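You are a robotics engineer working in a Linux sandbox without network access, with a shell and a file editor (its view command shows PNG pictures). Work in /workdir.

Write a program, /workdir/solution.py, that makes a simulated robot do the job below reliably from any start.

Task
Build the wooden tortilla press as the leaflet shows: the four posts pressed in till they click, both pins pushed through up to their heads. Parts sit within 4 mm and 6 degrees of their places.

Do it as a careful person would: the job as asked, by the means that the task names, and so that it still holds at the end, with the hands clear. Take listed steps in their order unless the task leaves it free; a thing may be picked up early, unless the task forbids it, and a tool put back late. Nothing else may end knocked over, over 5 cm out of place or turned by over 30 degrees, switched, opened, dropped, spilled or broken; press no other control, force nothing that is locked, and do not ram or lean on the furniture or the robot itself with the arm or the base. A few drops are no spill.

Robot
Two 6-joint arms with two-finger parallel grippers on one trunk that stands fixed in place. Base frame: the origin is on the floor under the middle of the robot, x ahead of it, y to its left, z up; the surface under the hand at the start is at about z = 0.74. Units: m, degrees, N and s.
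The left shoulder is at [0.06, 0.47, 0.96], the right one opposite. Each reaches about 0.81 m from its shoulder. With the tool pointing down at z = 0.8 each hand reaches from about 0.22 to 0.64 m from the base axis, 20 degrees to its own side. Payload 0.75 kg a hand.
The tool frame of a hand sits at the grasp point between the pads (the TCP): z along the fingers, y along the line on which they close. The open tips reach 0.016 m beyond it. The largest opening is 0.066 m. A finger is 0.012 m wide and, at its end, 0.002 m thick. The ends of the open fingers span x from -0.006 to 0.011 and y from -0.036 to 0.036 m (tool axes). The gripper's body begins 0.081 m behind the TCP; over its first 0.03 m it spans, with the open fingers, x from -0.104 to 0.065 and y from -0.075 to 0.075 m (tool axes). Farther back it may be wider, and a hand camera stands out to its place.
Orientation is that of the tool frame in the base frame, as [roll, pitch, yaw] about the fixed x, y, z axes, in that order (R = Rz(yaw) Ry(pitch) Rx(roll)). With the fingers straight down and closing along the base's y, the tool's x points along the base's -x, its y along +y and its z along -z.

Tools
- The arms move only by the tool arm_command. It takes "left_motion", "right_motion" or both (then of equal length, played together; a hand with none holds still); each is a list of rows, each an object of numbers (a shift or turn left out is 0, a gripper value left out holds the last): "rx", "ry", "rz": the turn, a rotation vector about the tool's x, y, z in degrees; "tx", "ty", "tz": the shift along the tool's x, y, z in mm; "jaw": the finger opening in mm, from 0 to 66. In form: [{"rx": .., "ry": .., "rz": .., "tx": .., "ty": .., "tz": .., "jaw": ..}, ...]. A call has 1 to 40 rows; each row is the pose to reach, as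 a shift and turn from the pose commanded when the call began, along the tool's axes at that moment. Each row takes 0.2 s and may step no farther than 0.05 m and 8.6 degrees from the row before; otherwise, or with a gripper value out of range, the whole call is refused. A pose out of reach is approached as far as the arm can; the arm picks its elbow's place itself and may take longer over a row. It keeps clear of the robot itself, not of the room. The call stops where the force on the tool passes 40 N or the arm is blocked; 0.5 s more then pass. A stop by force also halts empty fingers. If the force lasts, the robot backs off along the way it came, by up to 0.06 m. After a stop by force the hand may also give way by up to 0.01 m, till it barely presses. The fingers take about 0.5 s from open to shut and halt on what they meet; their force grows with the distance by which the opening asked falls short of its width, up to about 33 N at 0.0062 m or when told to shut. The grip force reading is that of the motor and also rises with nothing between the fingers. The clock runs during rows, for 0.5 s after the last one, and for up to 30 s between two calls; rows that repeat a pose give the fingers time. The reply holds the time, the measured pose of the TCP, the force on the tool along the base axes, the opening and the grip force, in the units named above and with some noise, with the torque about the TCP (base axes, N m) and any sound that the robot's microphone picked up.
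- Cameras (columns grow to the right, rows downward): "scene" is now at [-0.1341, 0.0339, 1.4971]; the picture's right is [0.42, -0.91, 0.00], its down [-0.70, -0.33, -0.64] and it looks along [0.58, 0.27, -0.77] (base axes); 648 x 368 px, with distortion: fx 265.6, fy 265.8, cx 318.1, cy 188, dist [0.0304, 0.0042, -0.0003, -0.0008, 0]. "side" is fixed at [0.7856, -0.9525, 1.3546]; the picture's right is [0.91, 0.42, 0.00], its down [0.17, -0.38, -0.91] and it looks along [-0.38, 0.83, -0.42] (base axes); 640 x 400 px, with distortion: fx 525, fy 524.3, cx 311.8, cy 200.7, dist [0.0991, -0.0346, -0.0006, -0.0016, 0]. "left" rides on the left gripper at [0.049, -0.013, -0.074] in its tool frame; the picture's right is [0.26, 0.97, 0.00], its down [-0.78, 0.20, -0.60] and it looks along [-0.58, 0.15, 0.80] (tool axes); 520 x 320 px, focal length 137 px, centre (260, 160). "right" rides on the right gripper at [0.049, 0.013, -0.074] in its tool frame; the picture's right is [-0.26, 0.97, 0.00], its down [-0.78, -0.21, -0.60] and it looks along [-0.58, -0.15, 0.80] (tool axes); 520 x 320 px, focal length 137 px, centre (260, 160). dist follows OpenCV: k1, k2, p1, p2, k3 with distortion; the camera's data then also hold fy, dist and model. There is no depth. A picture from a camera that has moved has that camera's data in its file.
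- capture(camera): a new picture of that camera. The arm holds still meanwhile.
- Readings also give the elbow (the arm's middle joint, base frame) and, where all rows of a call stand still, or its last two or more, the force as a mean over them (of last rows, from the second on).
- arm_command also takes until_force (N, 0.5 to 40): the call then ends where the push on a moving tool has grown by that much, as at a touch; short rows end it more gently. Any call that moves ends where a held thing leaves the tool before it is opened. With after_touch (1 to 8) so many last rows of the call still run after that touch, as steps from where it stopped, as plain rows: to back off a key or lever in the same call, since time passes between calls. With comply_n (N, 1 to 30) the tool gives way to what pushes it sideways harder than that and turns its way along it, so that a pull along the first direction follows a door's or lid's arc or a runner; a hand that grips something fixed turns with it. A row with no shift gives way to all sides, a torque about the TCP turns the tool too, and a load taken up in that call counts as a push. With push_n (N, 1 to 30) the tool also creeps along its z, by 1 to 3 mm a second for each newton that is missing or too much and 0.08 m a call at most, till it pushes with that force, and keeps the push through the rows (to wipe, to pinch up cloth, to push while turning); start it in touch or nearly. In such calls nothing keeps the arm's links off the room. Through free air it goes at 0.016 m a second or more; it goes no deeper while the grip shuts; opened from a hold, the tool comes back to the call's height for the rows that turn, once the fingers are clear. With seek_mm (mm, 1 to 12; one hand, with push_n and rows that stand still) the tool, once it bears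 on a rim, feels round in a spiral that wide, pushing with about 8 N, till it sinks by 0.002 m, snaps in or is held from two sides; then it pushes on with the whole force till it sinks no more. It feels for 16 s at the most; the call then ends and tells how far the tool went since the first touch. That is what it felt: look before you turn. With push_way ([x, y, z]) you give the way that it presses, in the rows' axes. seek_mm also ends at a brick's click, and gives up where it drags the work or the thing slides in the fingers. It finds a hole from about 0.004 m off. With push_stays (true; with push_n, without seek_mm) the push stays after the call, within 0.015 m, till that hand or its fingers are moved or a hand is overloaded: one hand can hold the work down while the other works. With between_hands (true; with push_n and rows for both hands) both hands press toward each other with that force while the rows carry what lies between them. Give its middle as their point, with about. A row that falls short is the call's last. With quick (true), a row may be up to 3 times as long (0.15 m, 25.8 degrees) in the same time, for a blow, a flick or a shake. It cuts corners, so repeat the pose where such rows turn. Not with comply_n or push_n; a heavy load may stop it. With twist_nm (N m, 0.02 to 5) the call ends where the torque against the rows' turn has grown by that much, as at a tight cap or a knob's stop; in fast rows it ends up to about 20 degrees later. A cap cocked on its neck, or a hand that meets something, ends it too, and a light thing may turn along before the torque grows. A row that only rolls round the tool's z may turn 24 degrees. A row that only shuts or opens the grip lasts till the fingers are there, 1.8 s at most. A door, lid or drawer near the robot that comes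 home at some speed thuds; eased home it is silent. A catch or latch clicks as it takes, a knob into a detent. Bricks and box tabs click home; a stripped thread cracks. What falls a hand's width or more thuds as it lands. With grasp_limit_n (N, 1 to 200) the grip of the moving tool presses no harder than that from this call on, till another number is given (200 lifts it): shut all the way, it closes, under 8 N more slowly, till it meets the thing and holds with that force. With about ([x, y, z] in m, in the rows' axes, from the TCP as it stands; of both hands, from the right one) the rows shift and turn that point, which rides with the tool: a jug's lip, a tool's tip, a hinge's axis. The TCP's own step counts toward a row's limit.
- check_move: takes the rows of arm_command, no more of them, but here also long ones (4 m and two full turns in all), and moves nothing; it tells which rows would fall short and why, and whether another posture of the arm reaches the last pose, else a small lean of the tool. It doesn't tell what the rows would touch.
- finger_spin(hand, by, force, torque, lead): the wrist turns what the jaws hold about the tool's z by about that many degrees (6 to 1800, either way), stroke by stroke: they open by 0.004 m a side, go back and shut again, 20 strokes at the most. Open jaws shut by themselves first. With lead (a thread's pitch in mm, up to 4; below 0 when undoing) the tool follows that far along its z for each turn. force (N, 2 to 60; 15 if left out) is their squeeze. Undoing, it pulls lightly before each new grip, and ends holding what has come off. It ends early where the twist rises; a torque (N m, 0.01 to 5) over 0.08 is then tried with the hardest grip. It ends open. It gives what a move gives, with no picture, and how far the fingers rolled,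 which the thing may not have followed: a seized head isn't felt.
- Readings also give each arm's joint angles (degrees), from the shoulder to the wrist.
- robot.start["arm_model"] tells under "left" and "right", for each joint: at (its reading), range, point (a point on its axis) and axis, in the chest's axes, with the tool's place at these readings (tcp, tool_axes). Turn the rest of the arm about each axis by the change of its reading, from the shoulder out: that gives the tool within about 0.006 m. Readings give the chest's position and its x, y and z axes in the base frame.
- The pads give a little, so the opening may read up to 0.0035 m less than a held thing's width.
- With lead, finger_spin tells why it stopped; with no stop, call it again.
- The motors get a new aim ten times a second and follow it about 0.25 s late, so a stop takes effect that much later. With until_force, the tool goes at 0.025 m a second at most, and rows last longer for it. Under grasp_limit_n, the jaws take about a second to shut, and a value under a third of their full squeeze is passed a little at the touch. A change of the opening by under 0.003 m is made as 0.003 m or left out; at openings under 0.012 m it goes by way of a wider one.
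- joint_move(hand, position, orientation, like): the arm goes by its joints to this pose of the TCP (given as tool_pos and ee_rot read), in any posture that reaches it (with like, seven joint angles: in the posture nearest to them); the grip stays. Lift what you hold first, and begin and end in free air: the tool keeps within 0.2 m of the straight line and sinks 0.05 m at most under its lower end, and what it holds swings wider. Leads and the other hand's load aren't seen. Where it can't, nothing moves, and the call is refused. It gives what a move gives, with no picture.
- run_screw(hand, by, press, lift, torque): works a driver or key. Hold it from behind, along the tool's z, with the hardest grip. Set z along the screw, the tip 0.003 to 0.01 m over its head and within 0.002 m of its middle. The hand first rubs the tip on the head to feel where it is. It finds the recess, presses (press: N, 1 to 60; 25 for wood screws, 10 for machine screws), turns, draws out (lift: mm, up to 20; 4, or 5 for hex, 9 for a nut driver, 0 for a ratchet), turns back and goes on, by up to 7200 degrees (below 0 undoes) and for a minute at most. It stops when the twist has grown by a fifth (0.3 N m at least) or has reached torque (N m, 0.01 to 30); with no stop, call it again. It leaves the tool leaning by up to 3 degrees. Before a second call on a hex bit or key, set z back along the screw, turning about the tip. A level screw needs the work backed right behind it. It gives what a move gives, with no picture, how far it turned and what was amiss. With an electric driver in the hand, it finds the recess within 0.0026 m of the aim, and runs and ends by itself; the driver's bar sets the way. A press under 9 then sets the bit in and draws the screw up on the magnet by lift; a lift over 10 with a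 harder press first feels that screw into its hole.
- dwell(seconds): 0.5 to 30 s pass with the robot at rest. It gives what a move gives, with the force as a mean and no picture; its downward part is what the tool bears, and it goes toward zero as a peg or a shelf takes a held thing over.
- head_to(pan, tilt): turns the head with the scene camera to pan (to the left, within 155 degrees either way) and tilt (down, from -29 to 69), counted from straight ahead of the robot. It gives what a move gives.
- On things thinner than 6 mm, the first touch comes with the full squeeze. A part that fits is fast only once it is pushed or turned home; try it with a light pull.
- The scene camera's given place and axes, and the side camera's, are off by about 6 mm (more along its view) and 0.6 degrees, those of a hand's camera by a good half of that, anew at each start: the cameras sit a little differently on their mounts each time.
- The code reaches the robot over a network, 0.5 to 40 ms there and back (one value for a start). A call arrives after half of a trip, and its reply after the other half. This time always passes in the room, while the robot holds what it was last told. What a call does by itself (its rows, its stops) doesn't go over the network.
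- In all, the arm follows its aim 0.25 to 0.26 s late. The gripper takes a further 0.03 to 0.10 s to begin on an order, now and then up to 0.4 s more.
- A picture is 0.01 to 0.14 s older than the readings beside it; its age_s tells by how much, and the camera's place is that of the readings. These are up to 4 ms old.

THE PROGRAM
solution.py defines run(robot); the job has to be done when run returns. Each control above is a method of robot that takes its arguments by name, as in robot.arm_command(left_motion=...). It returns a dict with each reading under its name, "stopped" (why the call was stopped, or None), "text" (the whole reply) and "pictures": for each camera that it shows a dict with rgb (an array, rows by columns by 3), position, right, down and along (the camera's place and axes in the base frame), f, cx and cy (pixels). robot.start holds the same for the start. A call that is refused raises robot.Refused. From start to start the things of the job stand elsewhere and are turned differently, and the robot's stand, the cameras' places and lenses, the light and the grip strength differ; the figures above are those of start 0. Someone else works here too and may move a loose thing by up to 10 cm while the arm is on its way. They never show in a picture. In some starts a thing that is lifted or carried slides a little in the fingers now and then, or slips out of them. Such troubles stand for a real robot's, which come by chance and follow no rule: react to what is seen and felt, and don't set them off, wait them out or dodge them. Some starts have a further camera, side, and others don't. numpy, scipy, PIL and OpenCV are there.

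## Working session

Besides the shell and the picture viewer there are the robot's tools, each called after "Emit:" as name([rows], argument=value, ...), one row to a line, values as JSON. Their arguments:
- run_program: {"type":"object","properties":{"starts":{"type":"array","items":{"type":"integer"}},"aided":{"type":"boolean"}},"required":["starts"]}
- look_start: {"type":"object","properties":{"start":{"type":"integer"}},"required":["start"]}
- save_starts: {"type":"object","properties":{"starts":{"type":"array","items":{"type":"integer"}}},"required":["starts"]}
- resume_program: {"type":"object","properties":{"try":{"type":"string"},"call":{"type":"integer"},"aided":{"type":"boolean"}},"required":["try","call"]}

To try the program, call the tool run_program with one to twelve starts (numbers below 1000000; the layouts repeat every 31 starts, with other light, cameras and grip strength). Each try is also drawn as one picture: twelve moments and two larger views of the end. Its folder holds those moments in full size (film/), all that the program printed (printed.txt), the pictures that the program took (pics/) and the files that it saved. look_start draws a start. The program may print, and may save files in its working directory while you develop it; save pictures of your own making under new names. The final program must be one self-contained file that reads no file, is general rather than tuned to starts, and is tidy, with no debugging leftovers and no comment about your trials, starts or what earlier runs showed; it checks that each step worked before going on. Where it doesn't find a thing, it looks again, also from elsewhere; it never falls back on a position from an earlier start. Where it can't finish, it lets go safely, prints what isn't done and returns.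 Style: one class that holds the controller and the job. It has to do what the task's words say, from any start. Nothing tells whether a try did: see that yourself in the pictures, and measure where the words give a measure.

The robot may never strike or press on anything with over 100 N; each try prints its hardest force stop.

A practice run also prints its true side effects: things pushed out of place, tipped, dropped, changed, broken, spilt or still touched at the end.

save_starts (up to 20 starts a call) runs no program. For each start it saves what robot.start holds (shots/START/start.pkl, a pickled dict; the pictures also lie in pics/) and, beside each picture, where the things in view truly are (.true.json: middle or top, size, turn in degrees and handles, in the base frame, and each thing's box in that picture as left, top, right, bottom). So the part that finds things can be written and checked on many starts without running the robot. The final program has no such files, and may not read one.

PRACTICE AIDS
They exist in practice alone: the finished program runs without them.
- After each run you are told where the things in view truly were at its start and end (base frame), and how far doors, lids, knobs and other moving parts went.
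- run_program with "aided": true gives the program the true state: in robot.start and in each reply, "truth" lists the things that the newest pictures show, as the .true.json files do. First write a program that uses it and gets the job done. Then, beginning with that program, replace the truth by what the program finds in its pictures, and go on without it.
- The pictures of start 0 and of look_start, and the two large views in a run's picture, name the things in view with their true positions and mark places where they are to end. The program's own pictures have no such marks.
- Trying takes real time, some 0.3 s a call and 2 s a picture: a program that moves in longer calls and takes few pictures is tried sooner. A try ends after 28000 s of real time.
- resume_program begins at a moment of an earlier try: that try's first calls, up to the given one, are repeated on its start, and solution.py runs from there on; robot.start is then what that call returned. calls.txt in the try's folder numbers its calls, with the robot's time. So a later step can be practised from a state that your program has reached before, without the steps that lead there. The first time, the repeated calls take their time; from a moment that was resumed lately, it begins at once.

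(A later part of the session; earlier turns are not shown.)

Emit:
run_program(starts=[21,0,6,17,19,20,11,18,2,4,5,10], aided=true)

```text
start 21: the program did not end by itself; ended at 70 s after 25 calls; force stops 0; side effects: none; picture: runs/018_start21/film.png
truly, at the start (base frame, m): press base middle [0.44, 0.2, 0.751], turned -90.0 degrees; top plate middle [0.403, 0.487, 0.763], turned 77.0 degrees; pressure block middle [0.575, -0.185, 0.759], turned -9.0 degrees; press lever middle [0.584, 0.292, 0.752], turned 80.0 degrees; steel pin middle [0.283, -0.051, 0.764], turned -87.0 degrees; steel pin middle [0.287, -0.122, 0.764], turned -87.0 degrees; short post middle [0.312, 0.276, 0.747], turned -80.0 degrees; short post middle [0.604, -0.006, 0.747], turned -117.0 degrees; tall post middle [0.604, 0.094, 0.747], turned -5.0 degrees; tall post middle [0.615, -0.08, 0.747], turned -9.0 degrees; pin rest middle [0.29, -0.086, 0.752], turned -87.0 degrees; slotted board middle [0.487, -0.071, 0.75], turned -89.0 degrees
truly, at the end (base frame, m): press base middle [0.44, 0.2, 0.751], turned -90.0 degrees; top plate middle [0.403, 0.487, 0.763], turned 77.0 degrees; pressure block middle [0.575, -0.185, 0.759], turned -9.0 degrees; press lever middle [0.584, 0.292, 0.752], turned 80.0 degrees; steel pin middle [0.283, -0.051, 0.764], turned -87.0 degrees; steel pin middle [0.287, -0.122, 0.764], turned -87.0 degrees; short post middle [0.312, 0.276, 0.747], turned -80.0 degrees; short post middle [0.604, -0.006, 0.747], turned -117.0 degrees; tall post middle [0.604, 0.094, 0.747], turned -5.0 degrees; tall post middle [0.615, -0.08, 0.747], turned -9.0 degrees; pin rest middle [0.29, -0.086, 0.752], turned -87.0 degrees; slotted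 board middle [0.487, -0.071, 0.75], turned -89.0 degrees; leaflet middle [0.778, 0.146, 0.873], turned -90.0 degrees

start 0: the program ran to its end; ended at 839 s after 581 calls; force stops 0; side effects: none; picture: runs/018_start0/film.png
truly, at the start (base frame, m): press base middle [0.358, 0.222, 0.751], turned 93.0 degrees; top plate middle [0.314, 0.518, 0.763], turned -85.0 degrees; pressure block middle [0.628, -0.161, 0.757], turned 95.0 degrees; press lever middle [0.594, 0.591, 0.752], turned -154.0 degrees; steel pin middle [0.256, -0.053, 0.764], turned -90.0 degrees; steel pin middle [0.255, -0.125, 0.764], turned -90.0 degrees; short post middle [0.466, 0.045, 0.747], turned 132.0 degrees; short post middle [0.358, -0.144, 0.747], turned -112.0 degrees; tall post middle [0.527, 0.063, 0.747], turned -158.0 degrees; tall post middle [0.402, 0.036, 0.747], turned -48.0 degrees; pin rest middle [0.26, -0.089, 0.752], turned -90.0 degrees; slotted board middle [0.47, -0.09, 0.75], turned -90.0 degrees
truly, at the end (base frame, m): press base middle [0.354, 0.223, 0.751], turned 95.0 degrees; top plate middle [0.355, 0.208, 0.785], turned 95.0 degrees; pressure block middle [0.354, 0.223, 0.813], turned -85.0 degrees; press lever middle [0.355, 0.214, 0.841], turned 95.0 degrees; steel pin middle [0.362, 0.122, 0.792], turned 95.0 degrees; steel pin middle [0.347, 0.324, 0.842], turned 95.0 degrees; short post middle [0.339, 0.12, 0.777], turned 95.0 degrees; short post middle [0.386, 0.124, 0.777], turned 95.0 degrees; tall post middle [0.322, 0.322, 0.802], turned -86.0 degrees; tall post middle [0.369, 0.326, 0.802], turned 95.0 degrees
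The tortilla press is built.

start 6: the program ran to its end; ended at 310 s after 128 calls; force stops 0; side effects: none; picture: runs/018_start6/film.png
truly, at the start (base frame, m): press base middle [0.446, 0.178, 0.751], turned 90.0 degrees; top plate middle [0.368, 0.468, 0.763], turned -107.0 degrees; pressure block middle [0.583, 0.038, 0.757], turned -91.0 degrees; press lever middle [0.631, 0.412, 0.752], turned -146.0 degrees; steel pin middle [0.282, -0.064, 0.764], turned -86.0 degrees; steel pin middle [0.287, -0.136, 0.764], turned -86.0 degrees; short post middle [0.28, 0.171, 0.747], turned 26.0 degrees; short post middle [0.616, -0.112, 0.747], turned 175.0 degrees; tall post middle [0.614, 0.145, 0.747], turned 171.0 degrees; tall post middle [0.38, -0.228, 0.747], turned 162.0 degrees; pin rest middle [0.29, -0.1, 0.752], turned -86.0 degrees; slotted board middle [0.52, -0.14, 0.75], turned -90.0 degrees
truly, at the end (base frame, m): press base middle [0.446, 0.178, 0.751], turned 90.0 degrees; top plate middle [0.368, 0.468, 0.763], turned -107.0 degrees; pressure block middle [0.583, 0.038, 0.757], turned -91.0 degrees; press lever middle [0.631, 0.412, 0.752], turned -146.0 degrees; steel pin middle [0.282, -0.064, 0.764], turned -86.0 degrees; steel pin middle [0.287, -0.136, 0.764], turned -86.0 degrees; short post middle [0.28, 0.171, 0.747], turned 26.0 degrees; short post middle [0.616, -0.112, 0.747], turned 175.0 degrees; tall post middle [0.614, 0.145, 0.747], turned 171.0 degrees; tall post middle [0.38, -0.228, 0.747], turned 162.0 degrees
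Not done: green post 1, green post 2, red post 1, red post 2, top plate, pin of the plate, pressure block, lever, pin of the lever. Last setback: no way to handle the short post.

start 17: the program ran to its end; ended at 338 s after 191 calls; force stops 0; side effects: none; picture: runs/018_start17/film.png
truly, at the start (base frame, m): press base middle [0.429, 0.159, 0.751], turned 144.0 degrees; top plate middle [0.355, 0.458, 0.763], turned -103.0 degrees; pressure block middle [0.655, -0.21, 0.757], turned 111.0 degrees; press lever middle [0.674, 0.498, 0.752], turned -24.0 degrees; steel pin middle [0.331, -0.091, 0.764], turned -75.0 degrees; steel pin middle [0.35, -0.16, 0.764], turned -75.0 degrees; short post middle [0.442, -0.074, 0.747], turned 178.0 degrees; short post middle [0.608, -0.089, 0.747], turned -17.0 degrees; tall post middle [0.387, -0.309, 0.747], turned 113.0 degrees; tall post middle [0.373, -0.208, 0.755], turned 114.0 degrees; pin rest middle [0.345, -0.124, 0.752], turned -75.0 degrees; slotted board middle [0.52, -0.14, 0.75], turned -90.0 degrees
truly, at the end (base frame, m): press base middle [0.428, 0.16, 0.751], turned 144.0 degrees; top plate middle [0.355, 0.458, 0.763], turned -103.0 degrees; pressure block middle [0.655, -0.21, 0.757], turned 111.0 degrees; press lever middle [0.674, 0.498, 0.752], turned -24.0 degrees; steel pin middle [0.331, -0.091, 0.764], turned -75.0 degrees; steel pin middle [0.35, -0.16, 0.764], turned -75.0 degrees; short post middle [0.524, 0.119, 0.777], turned 144.0 degrees; short post middle [0.608, -0.089, 0.747], turned -17.0 degrees; tall post middle [0.387, -0.309, 0.747], turned 113.0 degrees; tall post middle [0.373, -0.208, 0.755], turned 114.0 degrees
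Not done: green post 2, red post 1, red post 2, top plate, pin of the plate, pressure block, lever, pin of the lever. Last setback: no way to handle the short post.

start 19: the program ran to its end; ended at 776 s after 542 calls; force stops 0; side effects: none; picture: runs/018_start19/film.png
truly, at the start (base frame, m): press base middle [0.347, 0.329, 0.751], turned 65.0 degrees; top plate middle [0.38, 0.63, 0.763], turned -119.0 degrees; pressure block middle [0.6, 0.052, 0.757], turned 57.0 degrees; press lever middle [0.562, 0.549, 0.752], turned -87.0 degrees; steel pin middle [0.285, 0.06, 0.764], turned -89.0 degrees; steel pin middle [0.287, -0.012, 0.764], turned -89.0 degrees; short post middle [0.356, -0.087, 0.747], turned -74.0 degrees; short post middle [0.552, 0.356, 0.747], turned -169.0 degrees; tall post middle [0.286, 0.135, 0.747], turned 90.0 degrees; tall post middle [0.25, -0.071, 0.747], turned 28.0 degrees; pin rest middle [0.291, 0.024, 0.752], turned -89.0 degrees; slotted board middle [0.47, 0.01, 0.75], turned -90.0 degrees; leaflet middle [0.721, 0.378, 0.873], turned -85.0 degrees
truly, at the end (base frame, m): press base middle [0.346, 0.33, 0.751], turned 66.0 degrees; top plate middle [0.339, 0.316, 0.785], turned 66.0 degrees; pressure block middle [0.345, 0.33, 0.813], turned 65.0 degrees; press lever middle [0.342, 0.321, 0.841], turned 67.0 degrees; steel pin middle [0.388, 0.422, 0.841], turned 66.0 degrees; steel pin middle [0.304, 0.237, 0.792], turned 66.0 degrees; short post middle [0.326, 0.228, 0.777], turned -115.0 degrees; short post middle [0.283, 0.247, 0.777], turned -114.0 degrees; tall post middle [0.366, 0.432, 0.802], turned -114.0 degrees; tall post middle [0.408, 0.413, 0.802], turned -114.0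 degrees
The tortilla press is built.

start 20: the program ran to its end; ended at 579 s after 337 calls; force stops 0; side effects: none; picture: runs/018_start20/film.png
truly, at the start (base frame, m): press base middle [0.471, 0.28, 0.751], turned 9.0 degrees; top plate middle [0.382, 0.558, 0.763], turned -83.0 degrees; pressure block middle [0.44, -0.108, 0.76], turned -7.0 degrees; press lever middle [0.546, 0.666, 0.752], turned 100.0 degrees; steel pin middle [0.33, -0.019, 0.764], turned -106.0 degrees; steel pin middle [0.311, -0.088, 0.764], turned -106.0 degrees; short post middle [0.532, 0.114, 0.747], turned 177.0 degrees; short post middle [0.368, 0.095, 0.747], turned -101.0 degrees; tall post middle [0.331, 0.133, 0.747], turned 79.0 degrees; tall post middle [0.6, 0.117, 0.747], turned 132.0 degrees; pin rest middle [0.325, -0.055, 0.752], turned -106.0 degrees; slotted board middle [0.52, -0.04, 0.75], turned -90.0 degrees; leaflet middle [0.784, 0.261, 0.873], turned -88.0 degrees
truly, at the end (base frame, m): press base middle [0.471, 0.28, 0.751], turned 9.0 degrees; top plate middle [0.382, 0.558, 0.763], turned -83.0 degrees; pressure block middle [0.44, -0.108, 0.76], turned -7.0 degrees; press lever middle [0.546, 0.666, 0.752], turned 100.0 degrees; steel pin middle [0.33, -0.019, 0.764], turned -106.0 degrees; steel pin middle [0.311, -0.088, 0.764], turned -106.0 degrees; short post middle [0.374, 0.241, 0.777], turned -170.0 degrees; short post middle [0.367, 0.288, 0.777], turned 9.0 degrees; tall post middle [0.575, 0.273, 0.802], turned -171.0 degrees; tall post middle [0.58, 0.144, 0.747], turned 135.0 degrees
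Not done: red post 2, top plate, pin of the plate, pressure block, lever, pin of the lever. Last setback: no way to handle the tall post.

start 11: the program ran to its end; ended at 349 s after 185 calls; force stops 0; side effects: none; picture: runs/018_start11/film.png
truly, at the start (base frame, m): press base middle [0.344, 0.134, 0.751], turned -91.0 degrees; top plate middle [0.332, 0.505, 0.763], turned 111.0 degrees; pressure block middle [0.367, -0.284, 0.755], turned -65.0 degrees; press lever middle [0.573, 0.285, 0.752], turned -87.0 degrees; steel pin middle [0.253, -0.108, 0.764], turned -66.0 degrees; steel pin middle [0.281, -0.174, 0.764], turned -66.0 degrees; short post middle [0.51, 0.076, 0.747], turned 93.0 degrees; short post middle [0.62, -0.283, 0.747], turned 46.0 degrees; tall post middle [0.596, -0.177, 0.747], turned -161.0 degrees; tall post middle [0.282, -0.286, 0.747], turned -68.0 degrees; slotted board middle [0.47, -0.19, 0.75], turned -90.0 degrees; pin rest middle [0.272, -0.139, 0.752], turned -66.0 degrees
truly, at the end (base frame, m): press base middle [0.344, 0.134, 0.751], turned -91.0 degrees; top plate middle [0.332, 0.505, 0.763], turned 111.0 degrees; pressure block middle [0.367, -0.284, 0.755], turned -65.0 degrees; press lever middle [0.573, 0.285, 0.752], turned -87.0 degrees; steel pin middle [0.253, -0.108, 0.764], turned -66.0 degrees; steel pin middle [0.281, -0.174, 0.764], turned -66.0 degrees; short post middle [0.435, -0.038, 0.747], turned 80.0 degrees; short post middle [0.322, 0.236, 0.777], turned 89.0 degrees; tall post middle [0.596, -0.177, 0.747], turned -161.0 degrees; tall post middle [0.282, -0.286, 0.747], turned -68.0 degrees
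Not done: green post 2, red post 1, red post 2, top plate, pin of the plate, pressure block, lever, pin of the lever. Last setback: no way to handle the short post.

start 18: the program ran to its end; ended at 849 s after 573 calls; force stops 0; side effects: none; picture: runs/018_start18/film.png
truly, at the start (base frame, m): press base middle [0.534, 0.204, 0.751], turned 164.0 degrees; top plate middle [0.405, 0.53, 0.763], turned -78.0 degrees; pressure block middle [0.612, -0.278, 0.755], turned -69.0 degrees; press lever middle [0.612, 0.528, 0.752], turned 69.0 degrees; steel pin middle [0.364, 0.011, 0.764], turned -100.0 degrees; steel pin middle [0.351, -0.06, 0.764], turned -100.0 degrees; short post middle [0.335, 0.309, 0.747], turned -93.0 degrees; short post middle [0.492, -0.017, 0.747], turned -177.0 degrees; tall post middle [0.404, -0.16, 0.747], turned 105.0 degrees; tall post middle [0.519, -0.254, 0.747], turned 67.0 degrees; pin rest middle [0.362, -0.025, 0.752], turned -100.0 degrees; slotted board middle [0.57, -0.09, 0.75], turned -90.0 degrees
truly, at the end (base frame, m): press base middle [0.527, 0.2, 0.751], turned 165.0 degrees; top plate middle [0.542, 0.196, 0.785], turned 165.0 degrees; pressure block middle [0.527, 0.2, 0.813], turned -15.0 degrees; press lever middle [0.536, 0.197, 0.841], turned 165.0 degrees; steel pin middle [0.625, 0.174, 0.792], turned 165.0 degrees; steel pin middle [0.429, 0.227, 0.842], turned 165.0 degrees; short post middle [0.619, 0.151, 0.777], turned -14.0 degrees; short post middle [0.631, 0.197, 0.777], turned 165.0 degrees; tall post middle [0.423, 0.203, 0.802], turned 165.0 degrees; tall post middle [0.435, 0.248, 0.802], turned 165.0 degrees
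The tortilla press is built.

start 2: the program did not end by itself; ended at 80 s after 28 calls; force stops 0; side effects: none; picture: runs/018_start2/film.png
truly, at the start (base frame, m): press base middle [0.334, 0.203, 0.751], turned -90.0 degrees; top plate middle [0.28, 0.506, 0.763], turned -98.0 degrees; pressure block middle [0.509, 0.143, 0.757], turned -77.0 degrees; press lever middle [0.445, 0.536, 0.752], turned -108.0 degrees; steel pin middle [0.266, -0.006, 0.764], turned -96.0 degrees; steel pin middle [0.258, -0.078, 0.764], turned -96.0 degrees; short post middle [0.502, 0.237, 0.747], turned -83.0 degrees; short post middle [0.565, -0.09, 0.747], turned 13.0 degrees; tall post middle [0.276, -0.182, 0.747], turned -132.0 degrees; tall post middle [0.418, 0.047, 0.747], turned 83.0 degrees; slotted board middle [0.42, -0.09, 0.75], turned -90.0 degrees; pin rest middle [0.267, -0.043, 0.752], turned -96.0 degrees; leaflet middle [0.685, 0.2, 0.873], turned -97.0 degrees
truly, at the end (base frame, m): press base middle [0.334, 0.203, 0.751], turned -90.0 degrees; top plate middle [0.28, 0.506, 0.763], turned -98.0 degrees; pressure block middle [0.509, 0.143, 0.757], turned -77.0 degrees; press lever middle [0.445, 0.536, 0.752], turned -108.0 degrees; steel pin middle [0.266, -0.006, 0.764], turned -96.0 degrees; steel pin middle [0.258, -0.078, 0.764], turned -96.0 degrees; short post middle [0.502, 0.237, 0.747], turned -83.0 degrees; short post middle [0.565, -0.09, 0.747], turned 13.0 degrees; tall post middle [0.276, -0.182, 0.747], turned -132.0 degrees; tall post middle [0.418, 0.047, 0.747], turned 83.0 degrees; slotted board middle [0.42, -0.09, 0.75], turned -90.0 degrees; leaflet middle [0.685, 0.2, 0.873], turned -97.0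 degrees; pin rest middle [0.267, -0.043, 0.752], turned -96.0 degrees

start 4: the program ran to its end; ended at 317 s after 169 calls; force stops 0; side effects: none; picture: runs/018_start4/film.png
truly, at the start (base frame, m): press base middle [0.4, 0.055, 0.751], turned -90.0 degrees; top plate middle [0.377, 0.414, 0.763], turned 175.0 degrees; pressure block middle [0.7, -0.331, 0.757], turned 146.0 degrees; press lever middle [0.615, 0.356, 0.752], turned 64.0 degrees; steel pin middle [0.285, -0.172, 0.764], turned -95.0 degrees; steel pin middle [0.279, -0.244, 0.764], turned -95.0 degrees; short post middle [0.584, 0.147, 0.747], turned 136.0 degrees; short post middle [0.579, -0.385, 0.747], turned -102.0 degrees; tall post middle [0.405, -0.374, 0.747], turned -24.0 degrees; tall post middle [0.433, -0.207, 0.747], turned 3.0 degrees; slotted board middle [0.52, -0.24, 0.75], turned -90.0 degrees; pin rest middle [0.287, -0.209, 0.752], turned -95.0 degrees; leaflet middle [0.743, -0.025, 0.873], turned -94.0 degrees
truly, at the end (base frame, m): press base middle [0.4, 0.056, 0.751], turned -90.0 degrees; top plate middle [0.377, 0.414, 0.763], turned 175.0 degrees; pressure block middle [0.63, -0.293, 0.757], turned 146.0 degrees; press lever middle [0.615, 0.356, 0.752], turned 64.0 degrees; steel pin middle [0.285, -0.172, 0.764], turned -95.0 degrees; steel pin middle [0.279, -0.244, 0.764], turned -95.0 degrees; short post middle [0.584, 0.147, 0.747], turned 136.0 degrees; short post middle [0.376, 0.157, 0.777], turned 90.0 degrees; tall post middle [0.405, -0.374, 0.747], turned -24.0 degrees; tall post middle [0.433, -0.207, 0.747], turned 3.0 degrees
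Not done: green post 2, red post 1, red post 2, top plate, pin of the plate, pressure block, lever, pin of the lever. Last setback: no way to handle the short post.

start 5: the program ran to its end; ended at 681 s after 488 calls; force stops 0; side effects: none; picture: runs/018_start5/film.png
truly, at the start (base frame, m): press base middle [0.361, 0.235, 0.751], turned -100.0 degrees; top plate middle [0.289, 0.522, 0.763], turned -88.0 degrees; pressure block middle [0.449, -0.255, 0.757], turned 12.0 degrees; press lever middle [0.562, 0.519, 0.752], turned -125.0 degrees; steel pin middle [0.287, -0.04, 0.764], turned -95.0 degrees; steel pin middle [0.281, -0.112, 0.764], turned -95.0 degrees; short post middle [0.237, -0.189, 0.747], turned -86.0 degrees; short post middle [0.535, -0.237, 0.747], turned 158.0 degrees; tall post middle [0.567, -0.005, 0.747], turned 173.0 degrees; tall post middle [0.503, 0.05, 0.747], turned -68.0 degrees; slotted board middle [0.47, -0.09, 0.75], turned -90.0 degrees; pin rest middle [0.289, -0.076, 0.752], turned -95.0 degrees
truly, at the end (base frame, m): press base middle [0.407, 0.216, 0.751], turned -111.0 degrees; top plate middle [0.413, 0.231, 0.785], turned -111.0 degrees; pressure block middle [0.408, 0.216, 0.813], turned 70.0 degrees; press lever middle [0.41, 0.225, 0.841], turned -111.0 degrees; steel pin middle [0.444, 0.311, 0.792], turned -111.0 degrees; steel pin middle [0.37, 0.122, 0.841], turned -111.0 degrees; short post middle [0.466, 0.302, 0.777], turned -111.0 degrees; short post middle [0.422, 0.319, 0.777], turned 69.0 degrees; tall post middle [0.392, 0.113, 0.802], turned -111.0 degrees; tall post middle [0.349, 0.13, 0.802], turned 69.0 degrees
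The tortilla press is built.

start 10: the program did not end by itself; ended at 54 s after 20 calls; force stops 0; side effects: none; picture: runs/018_start10/film.png
truly, at the start (base frame, m): press base middle [0.437, 0.165, 0.751], turned 5.0 degrees; top plate middle [0.427, 0.447, 0.763], turned -91.0 degrees; pressure block middle [0.559, 0.027, 0.757], turned 174.0 degrees; press lever middle [0.642, 0.44, 0.752], turned 115.0 degrees; steel pin middle [0.272, -0.173, 0.764], turned -87.0 degrees; steel pin middle [0.276, -0.245, 0.764], turned -87.0 degrees; short post middle [0.439, -0.048, 0.747], turned -48.0 degrees; short post middle [0.241, 0.057, 0.747], turned -58.0 degrees; tall post middle [0.346, -0.052, 0.747], turned -146.0 degrees; tall post middle [0.445, -0.004, 0.747], turned 116.0 degrees; pin rest middle [0.279, -0.209, 0.752], turned -87.0 degrees; slotted board middle [0.47, -0.19, 0.75], turned -90.0 degrees; leaflet middle [0.734, 0.072, 0.873], turned -86.0 degrees
truly, at the end (base frame, m): press base middle [0.437, 0.165, 0.751], turned 5.0 degrees; top plate middle [0.427, 0.447, 0.763], turned -91.0 degrees; pressure block middle [0.559, 0.027, 0.757], turned 174.0 degrees; press lever middle [0.642, 0.44, 0.752], turned 115.0 degrees; steel pin middle [0.272, -0.173, 0.764], turned -87.0 degrees; steel pin middle [0.276, -0.245, 0.764], turned -87.0 degrees; short post middle [0.439, -0.048, 0.747], turned -48.0 degrees; short post middle [0.241, 0.057, 0.747], turned -58.0 degrees; tall post middle [0.346, -0.052, 0.747], turned -146.0 degrees; tall post middle [0.445, -0.004, 0.747], turned 116.0 degrees; pin rest middle [0.279, -0.209, 0.752], turned -87.0 degrees; slotted board middle [0.47, -0.19, 0.75],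 turned -90.0 degrees; leaflet middle [0.734, 0.072, 0.873], turned -86.0 degrees
```

```bash
cd /workdir; for s in 21 2 10; do tail -2 runs/018_start$s/log.txt | cut -c1-150; cat runs/018_start$s/printed.txt | tail -3; tail -2 runs/018_start$s/calls.txt | cut -c1-100; done; free -m; cat /sys/fs/cgroup/memory.events 2>/dev/null; dmesg 2>/dev/null | tail -3; for s in 6 17 20 11 4; do echo == $s; grep 'SETBACK\|drag\|ATTEMPT' runs/018_start$s/log.txt | grep -v cpu | cut -c11-150 | uniq | head -14; done
```

```text
 23    66 confirm short post
 25    70   look left 
24 70.2 s arm_command
25 70.3 s capture
 26    76 confirm short post
 28    80   look left 
27 80.2 s arm_command
28 80.3 s capture
 18    50 confirm tall post
 20    54   look right 
19 54.4 s arm_command
20 54.4 s capture
               total        used        free      shared  buff/cache   available
Mem:            3984         330        3697          13         163        3654
Swap:              0           0           0
== 6
ATTEMPT green post 1
SETBACK no way to handle the short post @ carry_out > fetch > pick_up
ATTEMPT green post 1
SETBACK no way to handle the short post @ carry_out > fetch > pick_up
ATTEMPT green post 1
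SETBACK no way to handle the short post @ carry_out > fetch > pick_up
ATTEMPT green post 1
SETBACK no way to handle the short post @ carry_out > fetch > pick_up
ATTEMPT green post 1
SETBACK no way to handle the short post @ carry_out > fetch > pick_up
ATTEMPT green post 1
SETBACK no way to handle the short post @ carry_out > fetch > pick_up
ATTEMPT green post 1
SETBACK no way to handle the short post @ carry_out > fetch > pick_up
== 17
ATTEMPT green post 1
drag short post right hook from [443.7 -77.4 745.8] by [-42.4  42.4   0. ] whole [-42.4  42.4   0. ] cost 7.7
  dragged to [394.9 -33.6 745.9]
ATTEMPT green post 2
SETBACK no way to handle the short post @ carry_out > fetch > pick_up
ATTEMPT green post 2
SETBACK no way to handle the short post @ carry_out > fetch > pick_up
ATTEMPT green post 2
SETBACK no way to handle the short post @ carry_out > fetch > pick_up
ATTEMPT green post 2
SETBACK no way to handle the short post @ carry_out > fetch > pick_up
ATTEMPT green post 2
SETBACK no way to handle the short post @ carry_out > fetch > pick_up
ATTEMPT green post 2
== 20
ATTEMPT green post 1
drag short post left hook from [357.8  90.  746.5] by [-92.4 -38.3   0. ] whole [-92.4 -38.3   0. ] cost 7.4
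  dragged to [262.9  49.  746.3]
ATTEMPT green post 2
SETBACK no way to handle the short post @ carry_out > fetch > pick_up
ATTEMPT green post 2
ATTEMPT red post 1
ATTEMPT red post 2
drag tall post left hook from [590.8 112.2 747.1] by [-20.   34.6   0. ] whole [-213.2  -17.1    0. ] cost 10.5
  dragged to [569.7 141.4 747.1]
SETBACK no way to handle the tall post @ carry_out > fetch > pick_up
ATTEMPT red post 2
SETBACK no way to handle the tall post @ carry_out > fetch > pick_up
ATTEMPT red post 2
== 11
ATTEMPT green post 1
ATTEMPT green post 2
SETBACK no way to handle the short post @ carry_out > fetch > pick_up
ATTEMPT green post 2
drag short post left hook from [516.   68.1 744.7] by [ -70.  -121.2    0. ] whole [ -70.  -121.2    0. ] cost 11.9
  dragged to [442.4 -55.8 744.5]
SETBACK no way to handle the short post @ carry_out > fetch > pick_up
ATTEMPT green post 2
SETBACK no way to handle the short post @ carry_out > fetch > pick_up
ATTEMPT green post 2
SETBACK no way to handle the short post @ carry_out > fetch > pick_up
ATTEMPT green post 2
SETBACK no way to handle the short post @ carry_out > fetch > pick_up
ATTEMPT green post 2
== 4
ATTEMPT green post 1
ATTEMPT green post 2
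SETBACK no way to handle the short post @ carry_out > fetch > pick_up
ATTEMPT green post 2
SETBACK no way to handle the short post @ carry_out > fetch > pick_up
ATTEMPT green post 2
SETBACK no way to handle the short post @ carry_out > fetch > pick_up
ATTEMPT green post 2
SETBACK no way to handle the short post @ carry_out > fetch > pick_up
ATTEMPT green post 2
SETBACK no way to handle the short post @ carry_out > fetch > pick_up
ATTEMPT green post 2
SETBACK no way to handle the short post @ carry_out > fetch > pick_up
ATTEMPT green post 2
```

```bash
cd /workdir && ls && wc -l src/*.py dev/*.py
```

```text
dev
mk
mkdev
pics
py
runs
shots
solution.py
src
start0
tmp
   268 src/a_geom.py
   211 src/b_shapes.py
    28 src/bb_steps.py
   200 src/c_vision.py
   146 src/cc_detect.py
   273 src/d_sense.py
   179 src/e_find.py
   188 src/f_move.py
   139 src/g_plan.py
   150 src/h_hands.py
   119 src/hh_drag.py
   209 src/i_fit.py
    91 src/j_job.py
    72 dev/ba.py
    16 dev/cal1.py
     4 dev/calls.py
    36 dev/colstat.py
    23 dev/det1.py
    22 dev/det2.py
    23 dev/dragstat.py
    30 dev/e1.py
    77 dev/e2.py
    63 dev/e3.py
    19 dev/e4.py
    51 dev/e5.py
    12 dev/e6.py
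    31 dev/fit1.py
    22 dev/joints.py
    22 dev/lint.py
     7 dev/load.py
    98 dev/log.py
    30 dev/models.py
    16 dev/mont.py
    29 dev/pinfit.py
    14 dev/planstat.py
    15 dev/shares.py
    18 dev/snap.py
    13 dev/sub.py
    22 dev/top.py
    40 dev/truth.py
    42 dev/view.py
    31 dev/vis0.py
   105 dev/vis1.py
    93 dev/xlib.py
  3297 total
```

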